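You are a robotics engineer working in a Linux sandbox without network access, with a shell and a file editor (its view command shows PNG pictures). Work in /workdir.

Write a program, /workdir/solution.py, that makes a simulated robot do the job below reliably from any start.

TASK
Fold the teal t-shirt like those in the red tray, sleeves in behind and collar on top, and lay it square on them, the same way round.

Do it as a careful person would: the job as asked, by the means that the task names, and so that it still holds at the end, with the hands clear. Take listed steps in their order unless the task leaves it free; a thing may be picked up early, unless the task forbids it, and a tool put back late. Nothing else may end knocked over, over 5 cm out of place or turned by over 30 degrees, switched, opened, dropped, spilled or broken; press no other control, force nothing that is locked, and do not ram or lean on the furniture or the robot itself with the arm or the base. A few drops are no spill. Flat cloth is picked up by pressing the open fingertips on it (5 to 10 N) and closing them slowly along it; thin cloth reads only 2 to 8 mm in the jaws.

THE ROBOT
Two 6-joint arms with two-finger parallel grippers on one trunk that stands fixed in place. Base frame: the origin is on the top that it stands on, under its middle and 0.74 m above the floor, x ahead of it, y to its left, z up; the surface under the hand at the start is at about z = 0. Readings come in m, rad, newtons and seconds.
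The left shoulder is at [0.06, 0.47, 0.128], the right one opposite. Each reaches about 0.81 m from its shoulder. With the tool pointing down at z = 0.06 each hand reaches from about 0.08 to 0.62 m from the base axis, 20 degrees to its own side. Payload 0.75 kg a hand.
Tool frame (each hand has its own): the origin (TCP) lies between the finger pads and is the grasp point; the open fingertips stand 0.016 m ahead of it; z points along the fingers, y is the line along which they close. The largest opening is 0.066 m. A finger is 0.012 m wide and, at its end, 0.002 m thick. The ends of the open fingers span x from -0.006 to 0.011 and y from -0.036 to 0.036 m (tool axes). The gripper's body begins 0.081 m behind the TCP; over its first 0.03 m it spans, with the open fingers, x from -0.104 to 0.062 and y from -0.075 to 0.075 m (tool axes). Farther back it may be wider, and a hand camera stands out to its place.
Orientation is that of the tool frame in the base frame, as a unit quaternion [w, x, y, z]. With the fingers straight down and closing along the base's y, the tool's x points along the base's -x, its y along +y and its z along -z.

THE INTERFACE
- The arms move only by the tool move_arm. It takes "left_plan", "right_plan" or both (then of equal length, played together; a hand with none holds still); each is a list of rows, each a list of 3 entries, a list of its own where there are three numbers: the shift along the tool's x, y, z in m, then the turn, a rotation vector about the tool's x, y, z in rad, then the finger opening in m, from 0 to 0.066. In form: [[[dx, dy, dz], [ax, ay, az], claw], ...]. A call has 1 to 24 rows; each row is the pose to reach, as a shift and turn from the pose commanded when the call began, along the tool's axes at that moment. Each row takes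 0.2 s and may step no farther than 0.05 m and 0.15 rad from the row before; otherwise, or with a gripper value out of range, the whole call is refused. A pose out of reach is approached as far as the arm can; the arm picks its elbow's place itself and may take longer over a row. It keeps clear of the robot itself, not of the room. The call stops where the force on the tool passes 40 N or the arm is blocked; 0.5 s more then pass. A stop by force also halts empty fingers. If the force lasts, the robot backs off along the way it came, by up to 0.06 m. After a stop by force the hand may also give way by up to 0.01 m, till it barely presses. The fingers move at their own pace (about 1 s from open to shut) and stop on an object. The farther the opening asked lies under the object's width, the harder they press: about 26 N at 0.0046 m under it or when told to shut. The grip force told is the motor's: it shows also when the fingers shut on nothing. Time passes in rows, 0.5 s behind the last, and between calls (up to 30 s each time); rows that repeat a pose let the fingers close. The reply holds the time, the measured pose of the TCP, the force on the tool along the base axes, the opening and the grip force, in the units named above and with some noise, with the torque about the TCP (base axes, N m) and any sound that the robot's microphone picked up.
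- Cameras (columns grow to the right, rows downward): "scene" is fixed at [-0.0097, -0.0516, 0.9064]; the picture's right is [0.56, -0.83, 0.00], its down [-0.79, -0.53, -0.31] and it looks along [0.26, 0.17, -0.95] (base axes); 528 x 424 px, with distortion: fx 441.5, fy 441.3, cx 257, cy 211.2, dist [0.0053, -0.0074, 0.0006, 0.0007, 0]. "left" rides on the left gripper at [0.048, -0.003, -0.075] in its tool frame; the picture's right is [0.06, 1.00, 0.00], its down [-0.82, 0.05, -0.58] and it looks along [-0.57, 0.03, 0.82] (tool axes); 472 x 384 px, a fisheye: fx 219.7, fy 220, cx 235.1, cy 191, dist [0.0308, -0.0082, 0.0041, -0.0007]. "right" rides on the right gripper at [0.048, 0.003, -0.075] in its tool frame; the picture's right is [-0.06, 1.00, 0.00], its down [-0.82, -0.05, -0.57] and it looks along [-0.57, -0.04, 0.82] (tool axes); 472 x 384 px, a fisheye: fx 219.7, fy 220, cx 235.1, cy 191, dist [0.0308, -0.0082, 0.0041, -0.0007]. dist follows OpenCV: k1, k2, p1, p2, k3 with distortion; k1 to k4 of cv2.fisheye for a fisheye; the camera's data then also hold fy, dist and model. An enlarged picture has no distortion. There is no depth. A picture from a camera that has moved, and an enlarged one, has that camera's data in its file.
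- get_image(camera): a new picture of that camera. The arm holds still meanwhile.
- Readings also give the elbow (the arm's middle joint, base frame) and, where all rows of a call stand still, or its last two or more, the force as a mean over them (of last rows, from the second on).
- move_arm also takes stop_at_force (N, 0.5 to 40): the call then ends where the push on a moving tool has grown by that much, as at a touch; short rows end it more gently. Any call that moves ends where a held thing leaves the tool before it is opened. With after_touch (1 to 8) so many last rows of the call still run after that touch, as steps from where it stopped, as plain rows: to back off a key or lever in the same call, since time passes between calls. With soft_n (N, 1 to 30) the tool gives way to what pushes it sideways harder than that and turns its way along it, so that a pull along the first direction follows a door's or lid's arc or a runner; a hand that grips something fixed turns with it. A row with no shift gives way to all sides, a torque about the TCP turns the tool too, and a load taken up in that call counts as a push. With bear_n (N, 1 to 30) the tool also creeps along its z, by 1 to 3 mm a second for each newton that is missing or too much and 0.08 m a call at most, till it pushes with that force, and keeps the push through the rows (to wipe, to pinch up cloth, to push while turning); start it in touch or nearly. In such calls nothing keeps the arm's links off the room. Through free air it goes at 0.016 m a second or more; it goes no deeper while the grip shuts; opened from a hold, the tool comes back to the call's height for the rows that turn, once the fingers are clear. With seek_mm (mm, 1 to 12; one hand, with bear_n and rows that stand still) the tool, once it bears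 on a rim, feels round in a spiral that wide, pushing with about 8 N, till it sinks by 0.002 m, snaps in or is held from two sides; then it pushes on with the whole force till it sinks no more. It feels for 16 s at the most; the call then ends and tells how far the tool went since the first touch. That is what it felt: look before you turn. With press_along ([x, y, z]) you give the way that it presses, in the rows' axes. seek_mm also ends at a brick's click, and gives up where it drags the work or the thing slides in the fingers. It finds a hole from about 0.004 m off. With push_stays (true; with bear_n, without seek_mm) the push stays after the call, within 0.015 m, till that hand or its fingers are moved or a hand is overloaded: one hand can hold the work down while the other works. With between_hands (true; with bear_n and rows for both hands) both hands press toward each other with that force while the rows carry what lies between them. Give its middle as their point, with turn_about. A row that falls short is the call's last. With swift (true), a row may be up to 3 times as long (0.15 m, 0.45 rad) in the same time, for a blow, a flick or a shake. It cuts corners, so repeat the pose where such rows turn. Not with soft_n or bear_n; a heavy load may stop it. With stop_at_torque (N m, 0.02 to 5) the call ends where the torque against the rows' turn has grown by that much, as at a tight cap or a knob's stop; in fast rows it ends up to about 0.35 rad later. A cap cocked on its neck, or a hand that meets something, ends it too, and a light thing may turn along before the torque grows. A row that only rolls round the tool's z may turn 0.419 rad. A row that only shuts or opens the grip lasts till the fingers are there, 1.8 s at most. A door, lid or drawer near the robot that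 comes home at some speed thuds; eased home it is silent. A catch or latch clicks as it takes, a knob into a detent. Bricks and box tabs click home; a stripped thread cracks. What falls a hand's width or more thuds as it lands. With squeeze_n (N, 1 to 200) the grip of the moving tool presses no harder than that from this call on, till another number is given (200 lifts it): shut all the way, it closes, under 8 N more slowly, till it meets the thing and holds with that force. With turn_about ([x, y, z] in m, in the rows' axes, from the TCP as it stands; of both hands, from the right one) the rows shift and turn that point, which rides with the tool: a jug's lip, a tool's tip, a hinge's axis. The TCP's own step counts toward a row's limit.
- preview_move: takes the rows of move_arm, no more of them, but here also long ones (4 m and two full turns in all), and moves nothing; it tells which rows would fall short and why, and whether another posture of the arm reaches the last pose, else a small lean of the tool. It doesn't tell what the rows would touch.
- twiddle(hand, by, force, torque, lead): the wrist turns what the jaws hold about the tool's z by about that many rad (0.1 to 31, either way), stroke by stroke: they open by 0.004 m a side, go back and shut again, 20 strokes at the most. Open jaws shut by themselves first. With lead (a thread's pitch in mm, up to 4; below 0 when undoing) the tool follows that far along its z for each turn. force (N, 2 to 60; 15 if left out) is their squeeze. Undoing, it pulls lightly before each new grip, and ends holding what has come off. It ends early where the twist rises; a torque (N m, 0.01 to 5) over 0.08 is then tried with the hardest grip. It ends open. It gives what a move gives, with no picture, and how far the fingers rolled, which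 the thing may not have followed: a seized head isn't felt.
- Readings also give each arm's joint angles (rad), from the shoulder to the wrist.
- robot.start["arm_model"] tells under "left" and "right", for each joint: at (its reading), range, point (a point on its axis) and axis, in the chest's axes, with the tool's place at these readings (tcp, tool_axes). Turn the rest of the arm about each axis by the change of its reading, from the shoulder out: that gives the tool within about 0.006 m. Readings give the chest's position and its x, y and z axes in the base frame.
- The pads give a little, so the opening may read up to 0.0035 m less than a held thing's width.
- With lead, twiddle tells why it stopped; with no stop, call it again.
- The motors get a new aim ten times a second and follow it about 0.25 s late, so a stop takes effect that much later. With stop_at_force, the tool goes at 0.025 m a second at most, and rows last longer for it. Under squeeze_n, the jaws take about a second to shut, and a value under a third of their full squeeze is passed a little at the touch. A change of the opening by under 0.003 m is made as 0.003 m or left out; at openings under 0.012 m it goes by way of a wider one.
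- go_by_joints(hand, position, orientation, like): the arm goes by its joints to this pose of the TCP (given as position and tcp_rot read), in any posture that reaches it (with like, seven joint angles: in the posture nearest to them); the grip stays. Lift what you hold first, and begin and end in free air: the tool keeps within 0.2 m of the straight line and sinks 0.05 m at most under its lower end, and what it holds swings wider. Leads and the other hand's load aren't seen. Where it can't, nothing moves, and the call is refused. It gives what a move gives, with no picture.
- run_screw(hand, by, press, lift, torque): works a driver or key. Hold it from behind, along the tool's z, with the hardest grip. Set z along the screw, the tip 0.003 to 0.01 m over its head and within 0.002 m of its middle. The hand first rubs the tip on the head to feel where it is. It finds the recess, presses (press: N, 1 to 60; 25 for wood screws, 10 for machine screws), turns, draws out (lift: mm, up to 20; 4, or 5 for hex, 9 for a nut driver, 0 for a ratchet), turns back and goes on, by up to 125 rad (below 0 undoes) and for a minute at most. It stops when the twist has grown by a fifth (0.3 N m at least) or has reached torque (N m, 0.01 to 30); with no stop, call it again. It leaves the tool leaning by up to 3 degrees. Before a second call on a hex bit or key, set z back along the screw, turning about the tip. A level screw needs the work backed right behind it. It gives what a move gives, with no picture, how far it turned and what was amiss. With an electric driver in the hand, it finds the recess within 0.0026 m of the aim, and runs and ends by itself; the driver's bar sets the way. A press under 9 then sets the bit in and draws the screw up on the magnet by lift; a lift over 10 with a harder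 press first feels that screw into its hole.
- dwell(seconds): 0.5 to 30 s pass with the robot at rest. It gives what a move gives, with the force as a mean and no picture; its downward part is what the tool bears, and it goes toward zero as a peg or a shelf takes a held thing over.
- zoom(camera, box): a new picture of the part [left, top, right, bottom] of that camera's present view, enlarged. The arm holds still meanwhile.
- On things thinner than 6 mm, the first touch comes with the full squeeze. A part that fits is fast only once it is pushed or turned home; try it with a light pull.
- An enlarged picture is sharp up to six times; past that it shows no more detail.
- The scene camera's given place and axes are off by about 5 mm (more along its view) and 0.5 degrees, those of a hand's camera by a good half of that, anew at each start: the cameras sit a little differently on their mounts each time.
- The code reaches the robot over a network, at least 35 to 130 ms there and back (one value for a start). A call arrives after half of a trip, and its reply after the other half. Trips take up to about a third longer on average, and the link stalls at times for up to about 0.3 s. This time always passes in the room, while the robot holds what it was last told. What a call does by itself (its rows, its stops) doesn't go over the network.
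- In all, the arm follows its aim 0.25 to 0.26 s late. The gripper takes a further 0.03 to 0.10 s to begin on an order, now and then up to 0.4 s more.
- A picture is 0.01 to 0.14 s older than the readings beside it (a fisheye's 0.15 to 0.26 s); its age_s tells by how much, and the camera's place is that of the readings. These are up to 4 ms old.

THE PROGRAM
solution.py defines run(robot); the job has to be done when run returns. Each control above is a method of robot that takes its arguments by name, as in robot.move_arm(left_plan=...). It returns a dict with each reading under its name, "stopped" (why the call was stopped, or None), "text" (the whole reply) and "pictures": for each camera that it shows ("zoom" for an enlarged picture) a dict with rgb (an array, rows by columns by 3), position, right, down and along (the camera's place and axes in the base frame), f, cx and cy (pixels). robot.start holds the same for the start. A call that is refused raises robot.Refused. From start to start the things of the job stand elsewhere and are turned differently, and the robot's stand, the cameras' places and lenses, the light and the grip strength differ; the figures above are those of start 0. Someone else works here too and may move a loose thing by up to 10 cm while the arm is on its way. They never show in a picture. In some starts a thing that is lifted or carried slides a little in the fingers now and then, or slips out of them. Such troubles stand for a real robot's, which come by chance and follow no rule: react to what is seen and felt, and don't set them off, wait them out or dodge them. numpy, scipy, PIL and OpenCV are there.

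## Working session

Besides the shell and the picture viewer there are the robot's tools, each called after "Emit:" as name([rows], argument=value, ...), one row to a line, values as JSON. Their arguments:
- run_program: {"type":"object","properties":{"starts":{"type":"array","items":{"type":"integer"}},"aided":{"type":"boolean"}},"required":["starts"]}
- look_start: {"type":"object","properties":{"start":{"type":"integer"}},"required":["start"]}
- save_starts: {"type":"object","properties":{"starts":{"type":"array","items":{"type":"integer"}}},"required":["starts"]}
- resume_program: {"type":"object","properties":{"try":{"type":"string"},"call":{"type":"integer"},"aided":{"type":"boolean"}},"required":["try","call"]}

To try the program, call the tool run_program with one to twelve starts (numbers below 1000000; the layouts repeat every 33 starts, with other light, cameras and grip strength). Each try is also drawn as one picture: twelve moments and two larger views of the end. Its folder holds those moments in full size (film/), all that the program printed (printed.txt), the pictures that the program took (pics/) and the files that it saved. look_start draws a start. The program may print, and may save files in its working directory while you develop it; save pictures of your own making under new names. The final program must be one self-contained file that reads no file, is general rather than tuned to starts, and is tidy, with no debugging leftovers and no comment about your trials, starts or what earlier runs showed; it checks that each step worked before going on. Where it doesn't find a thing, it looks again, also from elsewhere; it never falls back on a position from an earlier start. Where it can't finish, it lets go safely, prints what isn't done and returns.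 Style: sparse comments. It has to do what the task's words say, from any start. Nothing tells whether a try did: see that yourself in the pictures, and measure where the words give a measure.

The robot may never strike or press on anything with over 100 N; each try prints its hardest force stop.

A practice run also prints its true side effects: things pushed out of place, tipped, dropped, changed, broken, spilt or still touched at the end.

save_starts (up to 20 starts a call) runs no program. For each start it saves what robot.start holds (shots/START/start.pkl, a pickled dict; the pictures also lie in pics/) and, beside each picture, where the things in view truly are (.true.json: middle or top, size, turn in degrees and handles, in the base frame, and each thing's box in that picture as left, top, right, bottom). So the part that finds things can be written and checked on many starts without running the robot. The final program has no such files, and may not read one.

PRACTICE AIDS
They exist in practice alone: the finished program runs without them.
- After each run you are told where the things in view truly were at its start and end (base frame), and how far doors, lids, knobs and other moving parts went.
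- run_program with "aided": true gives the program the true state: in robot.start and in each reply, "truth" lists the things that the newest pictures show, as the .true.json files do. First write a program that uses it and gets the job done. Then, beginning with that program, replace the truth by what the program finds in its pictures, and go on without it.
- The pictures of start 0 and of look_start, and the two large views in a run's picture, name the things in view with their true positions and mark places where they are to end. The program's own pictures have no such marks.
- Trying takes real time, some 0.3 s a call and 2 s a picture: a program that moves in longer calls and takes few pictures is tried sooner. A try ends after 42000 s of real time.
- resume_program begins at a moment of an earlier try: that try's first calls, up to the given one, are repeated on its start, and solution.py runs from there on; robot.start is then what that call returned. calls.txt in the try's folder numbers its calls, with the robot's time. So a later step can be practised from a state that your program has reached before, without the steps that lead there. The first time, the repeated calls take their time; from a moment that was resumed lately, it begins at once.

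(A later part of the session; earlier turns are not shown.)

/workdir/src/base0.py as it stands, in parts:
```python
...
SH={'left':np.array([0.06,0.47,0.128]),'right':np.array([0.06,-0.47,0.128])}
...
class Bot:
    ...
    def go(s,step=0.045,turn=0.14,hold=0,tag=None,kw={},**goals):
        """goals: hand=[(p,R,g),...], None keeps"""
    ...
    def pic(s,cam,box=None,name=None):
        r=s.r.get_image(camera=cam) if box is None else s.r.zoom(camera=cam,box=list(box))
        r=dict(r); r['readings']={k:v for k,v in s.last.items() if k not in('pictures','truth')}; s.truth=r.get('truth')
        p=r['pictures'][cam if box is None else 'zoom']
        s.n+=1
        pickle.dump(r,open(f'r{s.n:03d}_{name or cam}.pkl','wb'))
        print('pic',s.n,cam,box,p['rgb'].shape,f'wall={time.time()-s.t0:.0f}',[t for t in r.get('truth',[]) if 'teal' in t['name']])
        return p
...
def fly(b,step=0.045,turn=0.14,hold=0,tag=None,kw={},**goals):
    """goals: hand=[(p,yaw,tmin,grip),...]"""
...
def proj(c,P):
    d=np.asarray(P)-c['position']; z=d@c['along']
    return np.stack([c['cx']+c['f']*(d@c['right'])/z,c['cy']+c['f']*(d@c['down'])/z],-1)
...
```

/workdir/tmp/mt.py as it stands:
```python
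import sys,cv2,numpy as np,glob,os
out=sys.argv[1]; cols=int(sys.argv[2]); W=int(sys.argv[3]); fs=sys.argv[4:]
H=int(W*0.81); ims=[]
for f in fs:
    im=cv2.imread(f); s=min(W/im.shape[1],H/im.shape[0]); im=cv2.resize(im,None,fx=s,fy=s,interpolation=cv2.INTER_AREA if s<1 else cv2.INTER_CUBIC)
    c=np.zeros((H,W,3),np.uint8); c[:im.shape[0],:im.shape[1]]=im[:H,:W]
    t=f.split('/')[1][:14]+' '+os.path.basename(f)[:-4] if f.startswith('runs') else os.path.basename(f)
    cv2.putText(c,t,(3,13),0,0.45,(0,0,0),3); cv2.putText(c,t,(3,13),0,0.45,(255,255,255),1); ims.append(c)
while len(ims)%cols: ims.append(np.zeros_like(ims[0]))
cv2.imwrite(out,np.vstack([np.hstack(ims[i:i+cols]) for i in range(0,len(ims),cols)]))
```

Emit:
run_program(starts=[1,2,14,18,21,30], aided=true)

```text
start 1: the program ran to its end; ended at 27 s after 20 calls; force stops 0; side effects: none; picture: runs/006_start1/film.png
truly, at the start (base frame, m): teal t-shirt middle [0.224, -0.034, 0.032], its own corners (two of the hem, then the upper outer ends) [[0.303, -0.045, 0.001], [0.23, -0.038, 0.001], [0.195, 0.073, 0.001], [0.263, -0.12, 0.001]], the middle of its top edge [0.147, 0.005, 0.005], 20% lying open; folded yellow t-shirt middle [0.33, 0.279, 0.035], turned 94.0 degrees; folded white t-shirt middle [0.329, 0.274, 0.014], turned 91.0 degrees; red linen tray middle [0.333, 0.276, 0.007], turned 93.0 degrees
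truly, at the end (base frame, m): teal t-shirt middle [0.193, -0.105, 0.008], its own corners (two of the hem, then the upper outer ends) [[0.378, -0.261, 0.002], [0.382, 0.052, 0.008], [0.111, 0.121, 0.001], [0.112, -0.296, 0.014]], the middle of its top edge [0.208, -0.104, 0.002], 68% lying open; folded yellow t-shirt middle [0.33, 0.279, 0.035], turned 94.0 degrees; folded white t-shirt middle [0.329, 0.274, 0.014], turned 91.0 degrees; red linen tray middle [0.333, 0.276, 0.007], turned 93.0 degrees

start 2: the program ran to its end; ended at 25 s after 22 calls; force stops 0; side effects: none; picture: runs/006_start2/film.png
truly, at the start (base frame, m): teal t-shirt middle [0.281, -0.073, 0.032], its own corners (two of the hem, then the upper outer ends) [[0.36, -0.076, 0.001], [0.287, -0.077, 0.001], [0.242, 0.03, 0.001], [0.328, -0.155, 0.001]], the middle of its top edge [0.2, -0.042, 0.005], 21% lying open; folded yellow t-shirt middle [0.313, 0.336, 0.035], turned 81.0 degrees; folded white t-shirt middle [0.315, 0.338, 0.014], turned 78.0 degrees; red linen tray middle [0.316, 0.333, 0.007], turned 80.0 degrees
truly, at the end (base frame, m): teal t-shirt middle [0.186, -0.14, 0.008], its own corners (two of the hem, then the upper outer ends) [[0.393, -0.266, 0.002], [0.348, 0.046, 0.009], [0.064, 0.064, 0.008], [0.112, -0.331, 0.022]], the middle of its top edge [0.203, -0.134, 0.002], 65% lying open; folded yellow t-shirt middle [0.313, 0.336, 0.035], turned 81.0 degrees; folded white t-shirt middle [0.315, 0.338, 0.014], turned 78.0 degrees; red linen tray middle [0.316, 0.333, 0.007], turned 80.0 degrees

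start 14: the program ran to its end; ended at 31 s after 21 calls; force stops 0; side effects: none; picture: runs/006_start14/film.png
truly, at the start (base frame, m): teal t-shirt middle [0.303, 0.013, 0.032], its own corners (two of the hem, then the upper outer ends) [[0.381, 0.026, 0.001], [0.31, 0.01, 0.001], [0.244, 0.107, 0.001], [0.365, -0.058, 0.001]], the middle of its top edge [0.217, 0.028, 0.005], 21% lying open; folded yellow t-shirt middle [0.381, 0.356, 0.035], turned 84.0 degrees; folded white t-shirt middle [0.383, 0.358, 0.014], turned 81.0 degrees; red linen tray middle [0.384, 0.352, 0.007], turned 83.0 degrees
truly, at the end (base frame, m): teal t-shirt middle [0.44, -0.094, 0.007], its own corners (two of the hem, then the upper outer ends) [[0.268, -0.245, 0.011], [0.264, 0.055, 0.002], [0.511, 0.142, 0.013], [0.504, -0.29, 0.006]], the middle of its top edge [0.399, -0.083, 0.006], 64% lying open; folded yellow t-shirt middle [0.381, 0.356, 0.035], turned 84.0 degrees; folded white t-shirt middle [0.383, 0.358, 0.014], turned 81.0 degrees; red linen tray middle [0.384, 0.352, 0.007], turned 83.0 degrees

start 18: the program ran to its end; ended at 21 s after 22 calls; force stops 0; side effects: none; picture: runs/006_start18/film.png
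truly, at the start (base frame, m): teal t-shirt middle [0.285, 0.036, 0.032], its own corners (two of the hem, then the upper outer ends) [[0.363, 0.05, 0.001], [0.292, 0.034, 0.001], [0.225, 0.129, 0.001], [0.348, -0.034, 0.001]], the middle of its top edge [0.199, 0.05, 0.005], 21% lying open; folded yellow t-shirt middle [0.338, 0.336, 0.035], turned 86.0 degrees; folded white t-shirt middle [0.34, 0.336, 0.014], turned 84.0 degrees; red linen tray middle [0.341, 0.333, 0.007], turned 85.0 degrees
truly, at the end (base frame, m): teal t-shirt middle [0.454, -0.098, 0.007], its own corners (two of the hem, then the upper outer ends) [[0.272, -0.243, 0.006], [0.29, 0.065, 0.004], [0.52, 0.126, 0.016], [0.506, -0.295, 0.022]], the middle of its top edge [0.416, -0.085, 0.006], 63% lying open; folded yellow t-shirt middle [0.338, 0.336, 0.035], turned 86.0 degrees; folded white t-shirt middle [0.34, 0.336, 0.014], turned 84.0 degrees; red linen tray middle [0.341, 0.333, 0.007], turned 85.0 degrees

start 21: the program ran to its end; ended at 32 s after 27 calls; force stops 0; side effects: wash tee is still touched; picture: runs/006_start21/film.png
truly, at the start (base frame, m): teal t-shirt middle [0.22, -0.035, 0.032], its own corners (two of the hem, then the upper outer ends) [[0.298, -0.02, 0.001], [0.227, -0.037, 0.001], [0.158, 0.057, 0.001], [0.285, -0.104, 0.001]], the middle of its top edge [0.134, -0.023, 0.005], 21% lying open; folded yellow t-shirt middle [0.351, 0.321, 0.035], turned 98.0 degrees; folded white t-shirt middle [0.351, 0.313, 0.014], turned 95.0 degrees; red linen tray middle [0.355, 0.318, 0.007], turned 96.0 degrees
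truly, at the end (base frame, m): teal t-shirt middle [0.336, -0.365, 0.012], its own corners (two of the hem, then the upper outer ends) [[0.406, -0.297, 0.026], [0.521, -0.401, 0.002], [0.474, -0.331, 0.001], [0.163, -0.38, 0.042]], the middle of its top edge [0.306, -0.459, 0.002], 38% lying open; folded yellow t-shirt middle [0.351, 0.321, 0.035], turned 98.0 degrees; folded white t-shirt middle [0.351, 0.313, 0.014], turned 95.0 degrees; red linen tray middle [0.355, 0.318, 0.007], turned 96.0 degrees

start 30: the program ran to its end; ended at 26 s after 23 calls; force stops 0; side effects: none; picture: runs/006_start30/film.png
truly, at the start (base frame, m): teal t-shirt middle [0.269, 0.011, 0.032], its own corners (two of the hem, then the upper outer ends) [[0.348, -0.002, 0.001], [0.275, 0.006, 0.001], [0.241, 0.117, 0.001], [0.307, -0.076, 0.001]], the middle of its top edge [0.192, 0.05, 0.005], 21% lying open; folded yellow t-shirt middle [0.351, 0.326, 0.035], turned 120.0 degrees; folded white t-shirt middle [0.355, 0.328, 0.014], turned 118.0 degrees; red linen tray middle [0.355, 0.325, 0.007], turned 119.0 degrees
truly, at the end (base frame, m): teal t-shirt middle [0.181, -0.077, 0.008], its own corners (two of the hem, then the upper outer ends) [[0.345, -0.257, 0.002], [0.381, 0.053, 0.009], [0.096, 0.109, 0.004], [0.062, -0.257, 0.01]], the middle of its top edge [0.213, -0.076, 0.002], 65% lying open; folded yellow t-shirt middle [0.351, 0.326, 0.035], turned 120.0 degrees; folded white t-shirt middle [0.355, 0.328, 0.014], turned 118.0 degrees; red linen tray middle [0.355, 0.325, 0.007], turned 119.0 degrees
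```

```bash
cd /workdir; for s in 1 2; do grep -v ^pic runs/006_start$s/log.txt | sed 's/ q \[.*//' ; done; F=""; for s in 1 2 14 18 21 30; do P=runs/006_start$s/pics; F="$F $(ls $P/*_scene.png $P/*zoom.png| grep -v 000_ | tail -4 | tr '\n' ' ')"; done; python3 tmp/mt.py tmp/v.png 4 360 $F
```

```text
V 0 [0.18749674 0.05478734 0.001     ] [ 0.263 -0.12   0.001] -0.8090158184023988 -0.748378047523518
[down] t=2.4 wall=11 stop=None
    left p [0.1882, 0.0509, 0.0363] err [ 0.0007 -0.0039  0.0063] rerr [-0.3 -0.5  0.1] F [0.1, -1.0, 2.2] w 0.0448 0.1
    right p [0.2661, -0.1183, 0.0361] err [0.0031 0.0017 0.0061] rerr [ 0.3 -0.3 -0.2] F [-0.8, 0.7, 1.9] w 0.0448 0.0
[bear+shut] t=11.5 wall=297 stop=None
    left p [0.191, 0.0462, 0.0156] err [ 0.0035 -0.0086 -0.0144] rerr [-0.9 -0.9  0.2] F [-0.4, 1.5, 7.7] w 0.0061 3.8
    right p [0.2678, -0.1139, 0.02] err [ 0.0048  0.0061 -0.01  ] rerr [ 1.  -0.6  0. ] F [-0.4, -1.1, 7.7] w 0.0065 10.8
[lift] t=14.9 wall=409 stop=None
    left p [0.3347, 0.0616, 0.4803] err [ 0.0047 -0.0084 -0.0197] rerr [ 2.5  1.8 -0.5] F [1.1, -1.1, -1.7] w 0.0034 22.0
    right p [0.3355, -0.2234, 0.489] err [ 0.0055  0.0066 -0.011 ] rerr [-1.5  1.7 -0.2] F [0.3, 0.2, -2.2] w 0.0065 10.0
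[w 0.36] t=15.7 wall=432 stop=None
    left p [0.3348, 0.0896, 0.4856] err [ 0.0048 -0.0104 -0.0144] rerr [ 1.4  1.6 -0.1] F [0.7, -2.7, 0.3] w 0.0034 22.4
    right p [0.3352, -0.2523, 0.4947] err [ 0.0052  0.0077 -0.0053] rerr [-0.3  0.8 -0.2] F [1.8, 2.3, 4.6] w 0.0065 10.3
gap 0.3420213151252419 0.017978684874758066
[w 0.39] t=16.5 wall=451 stop=None
    left p [0.3337, 0.1039, 0.4862] err [ 0.0037 -0.0111 -0.0138] rerr [ 1.4  1.4 -0.5] F [2.1, -4.5, 1.2] w 0.0034 21.7
    right p [0.3349, -0.2667, 0.4945] err [ 0.0049  0.0083 -0.0055] rerr [-0.4  1.1 -0.2] F [3.8, 4.9, 5.7] w 0.0068 10.4
gap 0.3706948745262065 0.01930512547379354
[w 0.42] t=17.3 wall=470 stop=None
    left p [0.3296, 0.1147, 0.4872] err [-0.0004 -0.0153 -0.0128] rerr [ 1.2  1.2 -1.5] F [2.6, -8.7, 5.8] w 0.0034 21.8
    right p [0.3335, -0.2776, 0.4929] err [ 0.0035  0.0124 -0.0071] rerr [-0.4  1.3  0.5] F [2.2, 3.9, 1.4] w 0.0065 10.0
gap 0.3923607905996724 0.027639209400327658
[laid] t=22.6 wall=599 stop=None
    left p [0.1275, 0.1112, 0.039] err [-0.0025 -0.0025 -0.001 ] rerr [-0.1  0.2 -0.7] F [-0.6, -2.7, 1.3] w 0.0034 22.2
    right p [0.1279, -0.2721, 0.0425] err [-0.0021  0.0016  0.0025] rerr [ 0.  -0.2 -0.1] F [0.3, 2.5, 2.6] w 0.0065 10.4
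[park] t=26.6 wall=662 stop=None
    left p [0.2489, 0.447, 0.2439] err [-0.0011 -0.003  -0.0061] rerr [-0.1  0.9 -0.1] F [-2.4, 0.3, -3.2] w 0.0403 0.1
    right p [0.2473, -0.5203, 0.2423] err [-0.0027 -0.0003 -0.0077] rerr [ 0.2  0.7 -0.1] F [-1.9, 0.9, -2.7] w 0.0403 0.1
V 1 [0.23640563 0.01111342 0.001     ] [ 0.328 -0.155  0.001] -0.7061990924279966 -0.6470471932203228
[down] t=2.2 wall=8 stop=None
    left p [0.2386, 0.0094, 0.0378] err [ 0.0022 -0.0017  0.0078] rerr [-0.2 -0.5  0.3] F [0.3, -1.2, 1.9] w 0.0449 0.2
    right p [0.3271, -0.1526, 0.0365] err [-0.0009  0.0024  0.0065] rerr [ 0.5 -0.1  0. ] F [0.4, 0.2, 1.3] w 0.0449 0.1
[press] t=3.3 wall=35 stop=None
    left p [0.2403, 0.0048, 0.0212] err [ 0.0039 -0.0063  0.0192] rerr [-1.5 -1.   0.2] F [-1.3, 1.4, 19.7] w 0.0452 0.8
    right p [0.3316, -0.1473, 0.0217] err [0.0036 0.0077 0.0197] rerr [ 1.8 -1.1 -0. ] F [-3.7, -3.1, 25.1] w 0.0452 1.2
[shut] t=8.9 wall=235 stop=None
    left p [0.2443, 0.0044, 0.0215] err [ 0.0079 -0.0067  0.0195] rerr [-2.3 -1.4  0.5] F [-0.1, 2.6, 15.8] w 0.0068 7.0
    right p [0.3332, -0.1456, 0.0194] err [0.0052 0.0094 0.0174] rerr [ 2.3 -1.6 -0.2] F [-1.0, -0.7, 18.4] w 0.0068 23.7
[lift] t=12.5 wall=356 stop=None
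    left p [0.331, 0.0668, 0.4933] err [ 0.001  -0.0032 -0.0067] rerr [ 1.1  0.6 -0.2] F [-0.4, 0.3, -3.7] w 0.0061 5.0
    right p [0.3328, -0.2296, 0.494] err [ 0.0028  0.0004 -0.006 ] rerr [-0.2  1.3 -0.6] F [0.9, 1.5, 0.5] w 0.0065 22.7
[w 0.36] t=13.4 wall=387 stop=None
    left p [0.3305, 0.0953, 0.4965] err [ 0.0005 -0.0047 -0.0035] rerr [-0.   0.4 -0. ] F [3.6, -6.2, 6.0] w 0.0061 5.6
    right p [0.335, -0.2583, 0.4964] err [ 0.005   0.0017 -0.0036] rerr [ 0.6  1.  -0.4] F [2.0, 2.5, 1.0] w 0.0065 22.3
gap 0.35362864702962055 0.00637135297037944
[w 0.39] t=14.3 wall=413 stop=None
    left p [0.328, 0.1087, 0.4946] err [-0.002  -0.0063 -0.0054] rerr [ 0.3  0.4 -0.6] F [1.5, -3.7, -0.7] w 0.0065 5.2
    right p [0.3336, -0.2709, 0.496] err [ 0.0036  0.0041 -0.004 ] rerr [0.5 1.1 0.1] F [2.1, 4.2, 1.4] w 0.0065 23.0
gap 0.37964388576664837 0.010356114233351643
[w 0.42] t=15.1 wall=437 stop=None
    left p [0.3264, 0.1185, 0.4931] err [-0.0036 -0.0115 -0.0069] rerr [ 0.3  0.5 -1.5] F [3.4, -8.9, 5.1] w 0.0065 5.3
    right p [0.3317, -0.2825, 0.4972] err [ 0.0017  0.0075 -0.0028] rerr [1.2 0.6 0.5] F [4.1, 6.8, 4.7] w 0.0065 22.7
gap 0.40105598112981683 0.01894401887018321
[w 0.45] t=15.8 wall=462 stop=None
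    left p [0.3232, 0.1284, 0.4902] err [-0.0068 -0.0166 -0.0098] rerr [ 0.3  1.1 -2.1] F [1.6, -9.1, -1.0] w 0.0068 6.1
    right p [0.3308, -0.2953, 0.4975] err [ 0.0008  0.0097 -0.0025] rerr [1.4 1.1 1.4] F [4.2, 9.9, 5.4] w 0.0065 23.0
gap 0.42383102765135067 0.0261689723486494
[laid] t=21.2 wall=614 stop=None
    left p [0.1306, 0.1221, 0.0474] err [ 0.0006 -0.0073  0.0074] rerr [-1.9 -0.6 -0.2] F [0.4, -6.9, 1.7] w 0.0071 7.7
    right p [0.1319, -0.2841, 0.0458] err [0.0019 0.0053 0.0058] rerr [ 1.7 -0.3 -0.7] F [0.6, 6.4, 1.9] w 0.0065 22.9
[park] t=25.1 wall=671 stop=None
    left p [0.2467, 0.449, 0.2487] err [-0.0033 -0.001  -0.0013] rerr [-0.8  0.  -0.2] F [-2.9, 0.1, -2.7] w 0.0401 0.1
    right p [0.249, -0.5194, 0.2453] err [-0.001   0.0006 -0.0047] rerr [1.  0.2 0. ] F [-2.8, 0.5, -3.1] w 0.0394 0.0
```

View /workdir/tmp/v.png

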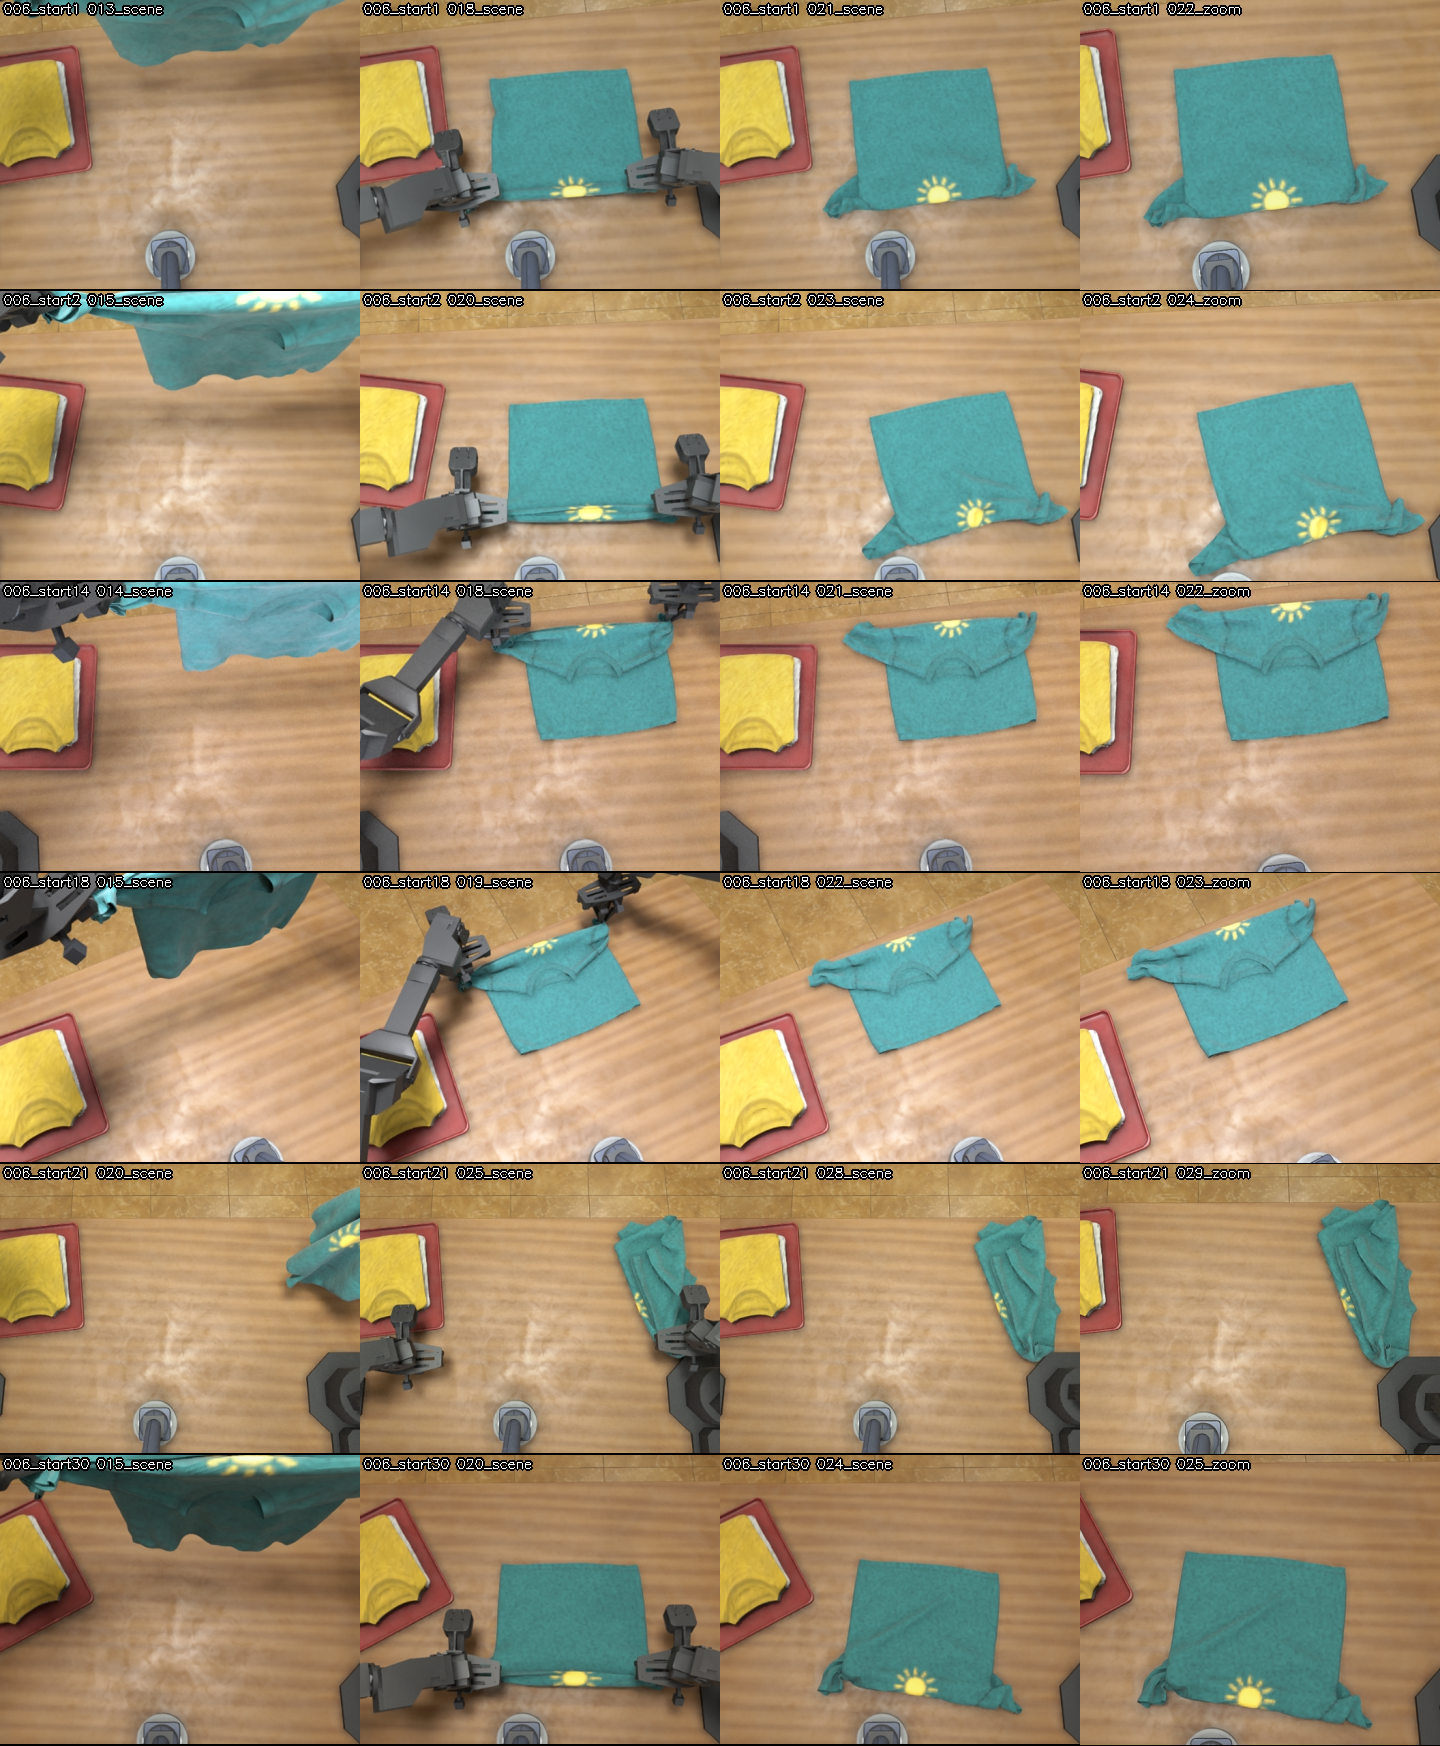

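```bash
cd /workdir; for s in 14 18 21 30; do grep -v ^pic runs/006_start$s/log.txt | sed 's/ q \[.*//; s/rerr \[[^]]*\]//' | head -14 ; done; F=""; for s in 1 2 21; do P=runs/006_start$s/pics; F="$F $(ls $P/*_left.png $P/*right.png| grep -v 000_ | head -6 | tr '\n' ' ')"; done; python3 tmp/mt.py tmp/v.png 6 280 $F; cat runs/006_start2/calls.txt | head -8
```

```text
V 2 [0.24212405 0.08739182 0.001     ] [ 0.365 -0.058  0.001] -0.5136060047227486 -0.455773755976705
[down] t=2.0 wall=11 stop=None
    left p [0.2435, 0.0861, 0.0363] err [ 0.0014 -0.0013  0.0063]  F [1.0, -0.6, 2.3] w 0.0449 0.1
    right p [0.3653, -0.0558, 0.0388] err [0.0003 0.0022 0.0088]  F [0.2, 0.8, 0.6] w 0.0449 0.0
[bear+shut] t=15.0 wall=427 stop=None
    left p [0.2461, 0.0829, 0.0204] err [ 0.004  -0.0045 -0.0096]  F [-0.2, 0.7, 7.0] w 0.0052 6.0
    right p [0.3692, -0.0514, 0.0184] err [ 0.0042  0.0066 -0.0116]  F [-0.2, -0.9, 7.5] w 0.0061 15.8
[lift] t=18.5 wall=534 stop=None
    left p [0.3334, 0.0604, 0.4792] err [ 0.0034 -0.0096 -0.0208]  F [2.4, -3.7, 0.8] w 0.0049 4.6
    right p [0.3366, -0.2258, 0.4852] err [ 0.0066  0.0042 -0.0148]  F [0.4, -1.3, -4.1] w 0.0049 30.0
[w 0.36] t=19.5 wall=559 stop=None
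    left p [0.3337, 0.0926, 0.4878] err [ 0.0037 -0.0074 -0.0122]  F [3.6, -3.9, 6.0] w 0.0049 4.5
    right p [0.3366, -0.2562, 0.4918] err [ 0.0066  0.0038 -0.0082]  F [4.3, 3.8, 6.2] w 0.0049 29.8
gap 0.3488349896441009 0.011165010355899063
V 3 [0.22342125 0.10936565 0.001     ] [ 0.348 -0.034  0.001] -0.49845941046667885 -0.4398425828157364
[down] t=2.0 wall=9 stop=None
    left p [0.2234, 0.1107, 0.0353] err [-0.      0.0013  0.0053]  F [0.5, -0.7, 1.4] w 0.0451 0.1
    right p [0.3477, -0.034, 0.0363] err [-0.0003  0.      0.0063]  F [1.5, 0.5, 1.6] w 0.0451 0.1
[press] t=3.0 wall=35 stop=None
    left p [0.2278, 0.1026, 0.0221] err [ 0.0044 -0.0068  0.0201]  F [-2.6, 5.9, 25.9] w 0.0454 1.0
    right p [0.3504, -0.029, 0.0212] err [0.0024 0.005  0.0192]  F [-1.0, -1.0, 17.1] w 0.0451 0.5
[shut] t=4.8 wall=88 stop=None
    left p [0.2353, 0.1039, 0.021] err [ 0.0119 -0.0055  0.019 ]  F [1.0, 4.5, 23.4] w 0.0051 17.9
    right p [0.3513, -0.0273, 0.0187] err [0.0033 0.0067 0.0167]  F [2.4, 3.0, 13.2] w 0.0062 20.9
[lift] t=8.5 wall=237 stop=None
    left p [0.3295, 0.063, 0.4876] err [-0.0005 -0.007  -0.0124]  F [0.6, -3.0, 1.3] w 0.0043 16.2
    right p [0.3296, -0.2328, 0.4964] err [-0.0004 -0.0028 -0.0036]  F [1.8, 1.5, 3.5] w 0.0057 19.9
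[w 0.36] t=9.3 wall=263 stop=None
V 4 [0.15690983 0.03733248 0.001     ] [ 0.285 -0.104  0.001] -0.47359752939361144 -0.41643861719159214
[down] t=2.2 wall=11 stop=None
    left p [0.1619, 0.0342, 0.0371] err [ 0.005  -0.0031  0.0071]  F [0.3, -0.7, 2.4] w 0.0451 0.0
    right p [0.284, -0.1014, 0.0355] err [-0.001   0.0026  0.0055]  F [0.7, 0.2, 2.5] w 0.0451 0.0
[bear+shut] t=10.9 wall=298 stop=None
    left p [0.1637, 0.0298, 0.0186] err [ 0.0068 -0.0075 -0.0114]  F [0.6, -1.8, 7.7] w 0.0064 6.9
    right p [0.2864, -0.0988, 0.0232] err [ 0.0014  0.0052 -0.0068]  F [-0.8, -1.2, 7.4] w 0.0074 6.3
[lift] t=14.9 wall=432 stop=None
    left p [0.3331, 0.0607, 0.4825] err [ 0.0031 -0.0093 -0.0175]  F [0.4, -1.5, -0.1] w 0.0051 3.5
    right p [0.3349, -0.2257, 0.4882] err [ 0.0049  0.0043 -0.0118]  F [1.0, 1.3, -1.4] w 0.0074 4.9
[w 0.36] t=16.0 wall=463 stop=None
    left p [0.3309, 0.091, 0.4888] err [ 0.0009 -0.009  -0.0112]  F [3.0, -3.1, 3.1] w 0.0051 3.2
    right p [0.3347, -0.2558, 0.4935] err [ 0.0047  0.0042 -0.0065]  F [2.7, 3.1, 4.9] w 0.0074 5.5
gap 0.34685266324478464 0.013147336755215344
V 5 [0.23335814 0.09884506 0.001     ] [ 0.307 -0.076  0.001] -0.8166379968277164 -0.7604033697785277
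[down] t=2.4 wall=11 stop=None
    left p [0.2345, 0.0954, 0.0355] err [ 0.0011 -0.0034  0.0055]  F [-0.2, -0.2, 1.1] w 0.0449 0.1
    right p [0.3095, -0.0739, 0.0337] err [0.0025 0.0021 0.0037]  F [0.4, 0.4, 0.9] w 0.0449 0.0
[press] t=3.6 wall=43 stop=None
    left p [0.2372, 0.09, 0.0199] err [ 0.0038 -0.0088  0.0179]  F [-1.6, 3.8, 20.0] w 0.0449 0.1
    right p [0.3124, -0.0692, 0.0216] err [0.0054 0.0068 0.0196]  F [-2.2, -2.8, 21.7] w 0.0452 0.6
[shut] t=9.2 wall=267 stop=None
    left p [0.246, 0.0931, 0.0189] err [ 0.0126 -0.0057  0.0169]  F [1.1, 5.5, 17.8] w 0.0056 6.4
    right p [0.3124, -0.0678, 0.0186] err [0.0054 0.0082 0.0166]  F [-1.0, -0.3, 15.2] w 0.0073 11.8
[lift] t=13.0 wall=392 stop=None
    left p [0.3307, 0.0657, 0.4944] err [ 0.0007 -0.0043 -0.0056]  F [3.3, -4.0, 3.0] w 0.005 4.7
    right p [0.3321, -0.2276, 0.494] err [ 0.0021  0.0024 -0.006 ]  F [-0.3, -0.2, -2.9] w 0.0067 9.6
[w 0.36] t=13.9 wall=416 stop=None
1 2.2 s move_arm
2 2.3 s get_image
3 2.3 s get_image
4 3.3 s move_arm
5 8.9 s move_arm
6 9.0 s get_image
7 9.1 s get_image
8 12.5 s move_arm
```

View /workdir/tmp/v.png

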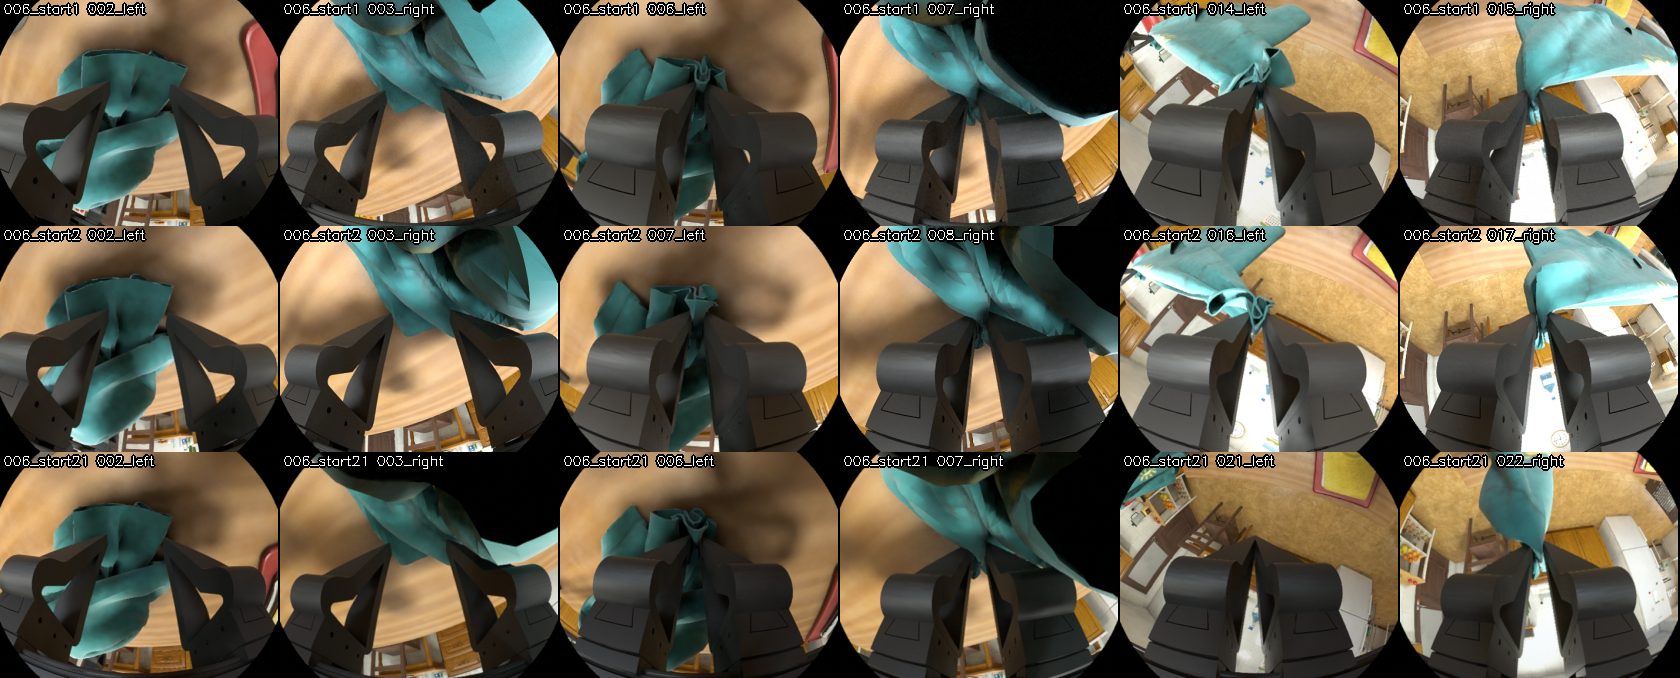

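```bash
cd /workdir; cat >> src/base0.py <<'E'
def wrapto(a,c): return c+(a-c+np.pi/2)%np.pi-np.pi/2
def up(p,z): return np.array([p[0],p[1],z])
def unit(v): v=np.array(v,float); return v/np.linalg.norm(v)
def yaw_along(d,c=0): return wrapto(np.arctan2(d[1],d[0])-np.pi/2,c)
PARK={'left':[0.25,0.45,0.22],'right':[0.25,-0.5,0.22]}
def park(b,hs=SH,op=None):
    fly(b,**{h:[(up(b.p[h],max(b.p[h][2],0.1)),None,None,op),(PARK[h],0,0,op)] for h in hs})
def teal(b): return [t for t in b.truth if 'teal' in t['name']][0]
def zoomall(b):
    c=b.pic('scene'); T=teal(b); u=proj(c,np.array(T['corners']+T['own_corners']+[T['neck']]))
    lo=np.maximum(u.min(0)-25,0).astype(int); hi=np.minimum(u.max(0)+25,[528,424]).astype(int)
    b.pic('scene',[int(x) for x in (*lo,*hi)]); return teal(b)
def pinch(b,tg,op=0.04,zp=0.009,kw={},zh=0.1,tmin=0.):
    fly(b,**{h:[(up(p,zh),y,tmin,op),(up(p,0.035),y,tmin,op),(up(p,zp),y,tmin,op),(up(p,zp),y,tmin,op)] for h,(p,y) in tg.items()},tag='press')
    for h in tg: b.pic(h)
    b.go(**{h:(None,None,0.) for h in tg},kw=kw,tag='shut')
E
cat > exp/e4.py <<'E'
def run(robot):
    b=Bot(robot)
    T=robot.start['truth'][0]
    V={0.224:0,0.281:1,0.303:2,0.285:3,0.22:4,0.269:5}[T['centre'][0]]
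    KW=[{'squeeze_n':25},{},{'squeeze_n':15}][V%3]
    oc=np.array(T['own_corners']); co=np.array(T['corners'])
    d=co[1]-co[0]; d[2]=0; d/=np.linalg.norm(d); n=np.array([-d[1],d[0],0]); n*=np.sign(n@(np.array(T['centre'])-co[0]))
    A=oc[2]+0.018*d+0.008*n; B=oc[3]; e=co[3]-co[2]
    pinch(b,{'left':(A,yaw_along(d)),'right':(B,yaw_along(e))},op=0.045,kw=KW,zh=0.15,tmin=0.15)
    yc=-0.09
    P=lambda x,s,w,z:[x,yc+s*w/2,z]
    both=lambda way,yl=0,yr=0,**k: fly(b,left=[(P(x,1,w,z),yl,0,0.) for x,w,z in way],right=[(P(x,-1,w,z),yr,0,0.) for x,w,z in way],**k)
    both([(0.3,0.28,0.2),(0.4,0.39,0.36)],tag='lift')
    both([(0.52,0.39,0.31),(0.42,0.39,0.2),(0.2,0.39,0.03)],tag='laid')
    b.go(left=(None,None,0.04),right=(None,None,0.04))
    park(b); T=zoomall(b)
    oc=np.array(T['own_corners']); H=sorted(oc[:2],key=lambda p:-p[1]); v=unit(up(H[0]-H[1],0)); u=np.array([-v[1],v[0],0]); u*=np.sign(u@(np.array(T['centre'])-H[0]))
    ya=yaw_along(v) if V<3 else None
    tg={'left':(H[0]-0.018*v+0.018*u,yaw_along(v) if V<3 else yaw_along(u,-1.5)),'right':(H[1]+0.018*v+0.018*u,yaw_along(v) if V<3 else yaw_along(u,1.5))}
    pinch(b,tg,op=0.035,kw=KW)
    b.pic('left'); b.pic('right')
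    w=np.linalg.norm(tg['left'][0]-tg['right'][0])-(0.02 if V<3 else 0); yl,yr=(0,0) if V<3 else (-np.pi/2,np.pi/2)
    both([(0.42,w,0.2),(0.38,w,0.5)],yl,yr,tag='lift2'); b.pic('scene'); b.pic('left'); b.pic('right')
    both([(0.55,w,0.45),(0.52,w,0.36),(0.36,w,0.17),(0.2,w,0.05),(0.135,w,0.022)],yl,yr,tag='laid2'); b.pic('scene')
    b.go(left=(None,None,0.035),right=(None,None,0.035),tag='open')
    park(b); T=zoomall(b)
    c=b.pic('scene')
    for p in T['own_corners']+[T['neck']]:
        u=proj(c,p); u=np.clip(u,[60,50],[468,374]); b.pic('scene',[int(x) for x in (u[0]-60,u[1]-50,u[0]+60,u[1]+50)])
E
cat src/base0.py exp/e4.py > solution.py; python3 tmp/fake.py 1 2 14 18 21 30
```

```text
1 ok 31.2
2 ok 31.400000000000002
14 ok 31.000000000000004
18 ok 32.400000000000006
21 ok 32.400000000000006
30 ok 33.400000000000006
```

Emit:
run_program(starts=[1,2,14,18,21,30], aided=true)

```text
start 1: the program ran to its end; ended at 40 s after 32 calls; force stops 0; side effects: none; picture: runs/007_start1/film.png
truly, at the start (base frame, m): teal t-shirt middle [0.224, -0.034, 0.032], its own corners (two of the hem, then the upper outer ends) [[0.303, -0.045, 0.001], [0.23, -0.038, 0.001], [0.195, 0.073, 0.001], [0.263, -0.12, 0.001]], the middle of its top edge [0.147, 0.005, 0.005], 20% lying open; folded yellow t-shirt middle [0.33, 0.279, 0.035], turned 94.0 degrees; folded white t-shirt middle [0.329, 0.274, 0.014], turned 91.0 degrees; red linen tray middle [0.333, 0.276, 0.007], turned 93.0 degrees
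truly, at the end (base frame, m): teal t-shirt middle [0.326, -0.113, 0.006], its own corners (two of the hem, then the upper outer ends) [[0.165, -0.227, 0.011], [0.147, 0.031, 0.017], [0.447, 0.107, 0.001], [0.353, -0.292, 0.001]], the middle of its top edge [0.523, -0.137, 0.002], 83% lying open; folded yellow t-shirt middle [0.33, 0.279, 0.035], turned 94.0 degrees; folded white t-shirt middle [0.329, 0.274, 0.014], turned 91.0 degrees; red linen tray middle [0.333, 0.276, 0.007], turned 93.0 degrees

start 2: the program ran to its end; ended at 40 s after 32 calls; force stops 0; side effects: none; picture: runs/007_start2/film.png
truly, at the start (base frame, m): teal t-shirt middle [0.281, -0.073, 0.032], its own corners (two of the hem, then the upper outer ends) [[0.36, -0.076, 0.001], [0.287, -0.077, 0.001], [0.242, 0.03, 0.001], [0.328, -0.155, 0.001]], the middle of its top edge [0.2, -0.042, 0.005], 21% lying open; folded yellow t-shirt middle [0.313, 0.336, 0.035], turned 81.0 degrees; folded white t-shirt middle [0.315, 0.338, 0.014], turned 78.0 degrees; red linen tray middle [0.316, 0.333, 0.007], turned 80.0 degrees
truly, at the end (base frame, m): teal t-shirt middle [0.316, -0.078, 0.006], its own corners (two of the hem, then the upper outer ends) [[0.156, -0.235, 0.024], [0.168, 0.056, 0.016], [0.415, 0.152, 0.004], [0.448, -0.222, 0.019]], the middle of its top edge [0.509, -0.073, 0.006], 82% lying open; folded yellow t-shirt middle [0.313, 0.336, 0.035], turned 81.0 degrees; folded white t-shirt middle [0.315, 0.338, 0.014], turned 78.0 degrees; red linen tray middle [0.316, 0.333, 0.007], turned 80.0 degrees

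start 14: the program ran to its end; ended at 35 s after 32 calls; force stops 0; side effects: none; picture: runs/007_start14/film.png
truly, at the start (base frame, m): teal t-shirt middle [0.303, 0.013, 0.032], its own corners (two of the hem, then the upper outer ends) [[0.381, 0.026, 0.001], [0.31, 0.01, 0.001], [0.244, 0.107, 0.001], [0.365, -0.058, 0.001]], the middle of its top edge [0.217, 0.028, 0.005], 21% lying open; folded yellow t-shirt middle [0.381, 0.356, 0.035], turned 84.0 degrees; folded white t-shirt middle [0.383, 0.358, 0.014], turned 81.0 degrees; red linen tray middle [0.384, 0.352, 0.007], turned 83.0 degrees
truly, at the end (base frame, m): teal t-shirt middle [0.303, -0.092, 0.005], its own corners (two of the hem, then the upper outer ends) [[0.153, -0.231, 0.011], [0.157, 0.053, 0.008], [0.398, 0.134, 0.002], [0.368, -0.282, 0.014]], the middle of its top edge [0.501, -0.091, 0.002], 84% lying open; folded yellow t-shirt middle [0.381, 0.356, 0.035], turned 84.0 degrees; folded white t-shirt middle [0.383, 0.358, 0.014], turned 81.0 degrees; red linen tray middle [0.384, 0.352, 0.007], turned 83.0 degrees

start 18: the program ran to its end; ended at 33 s after 32 calls; force stops 0; side effects: none; picture: runs/007_start18/film.png
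truly, at the start (base frame, m): teal t-shirt middle [0.285, 0.036, 0.032], its own corners (two of the hem, then the upper outer ends) [[0.363, 0.05, 0.001], [0.292, 0.034, 0.001], [0.225, 0.129, 0.001], [0.348, -0.034, 0.001]], the middle of its top edge [0.199, 0.05, 0.005], 21% lying open; folded yellow t-shirt middle [0.338, 0.336, 0.035], turned 86.0 degrees; folded white t-shirt middle [0.34, 0.336, 0.014], turned 84.0 degrees; red linen tray middle [0.341, 0.333, 0.007], turned 85.0 degrees
truly, at the end (base frame, m): teal t-shirt middle [0.336, -0.097, 0.005], its own corners (two of the hem, then the upper outer ends) [[0.142, -0.246, 0.011], [0.142, 0.063, 0.022], [0.459, 0.132, 0.006], [0.398, -0.303, 0.014]], the middle of its top edge [0.534, -0.106, 0.002], 89% lying open; folded yellow t-shirt middle [0.338, 0.336, 0.035], turned 86.0 degrees; folded white t-shirt middle [0.34, 0.336, 0.014], turned 84.0 degrees; red linen tray middle [0.341, 0.333, 0.007], turned 85.0 degrees

start 21: the program ran to its end; ended at 37 s after 32 calls; force stops 0; side effects: none; picture: runs/007_start21/film.png
truly, at the start (base frame, m): teal t-shirt middle [0.22, -0.035, 0.032], its own corners (two of the hem, then the upper outer ends) [[0.298, -0.02, 0.001], [0.227, -0.037, 0.001], [0.158, 0.057, 0.001], [0.285, -0.104, 0.001]], the middle of its top edge [0.134, -0.023, 0.005], 21% lying open; folded yellow t-shirt middle [0.351, 0.321, 0.035], turned 98.0 degrees; folded white t-shirt middle [0.351, 0.313, 0.014], turned 95.0 degrees; red linen tray middle [0.355, 0.318, 0.007], turned 96.0 degrees
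truly, at the end (base frame, m): teal t-shirt middle [0.328, -0.081, 0.005], its own corners (two of the hem, then the upper outer ends) [[0.153, -0.248, 0.012], [0.146, 0.065, 0.022], [0.361, 0.025, 0.001], [0.383, -0.212, 0.001]], the middle of its top edge [0.529, -0.068, 0.002], 83% lying open; folded yellow t-shirt middle [0.351, 0.321, 0.035], turned 98.0 degrees; folded white t-shirt middle [0.351, 0.313, 0.014], turned 95.0 degrees; red linen tray middle [0.355, 0.318, 0.007], turned 96.0 degrees

start 30: the program ran to its end; ended at 39 s after 32 calls; force stops 0; side effects: none; picture: runs/007_start30/film.png
truly, at the start (base frame, m): teal t-shirt middle [0.269, 0.011, 0.032], its own corners (two of the hem, then the upper outer ends) [[0.348, -0.002, 0.001], [0.275, 0.006, 0.001], [0.241, 0.117, 0.001], [0.307, -0.076, 0.001]], the middle of its top edge [0.192, 0.05, 0.005], 21% lying open; folded yellow t-shirt middle [0.351, 0.326, 0.035], turned 120.0 degrees; folded white t-shirt middle [0.355, 0.328, 0.014], turned 118.0 degrees; red linen tray middle [0.355, 0.325, 0.007], turned 119.0 degrees
truly, at the end (base frame, m): teal t-shirt middle [0.325, -0.088, 0.005], its own corners (two of the hem, then the upper outer ends) [[0.143, -0.249, 0.009], [0.153, 0.059, 0.022], [0.383, 0.115, 0.001], [0.443, -0.317, 0.004]], the middle of its top edge [0.524, -0.078, 0.002], 88% lying open; folded yellow t-shirt middle [0.351, 0.326, 0.035], turned 120.0 degrees; folded white t-shirt middle [0.355, 0.328, 0.014], turned 118.0 degrees; red linen tray middle [0.355, 0.325, 0.007], turned 119.0 degrees
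```

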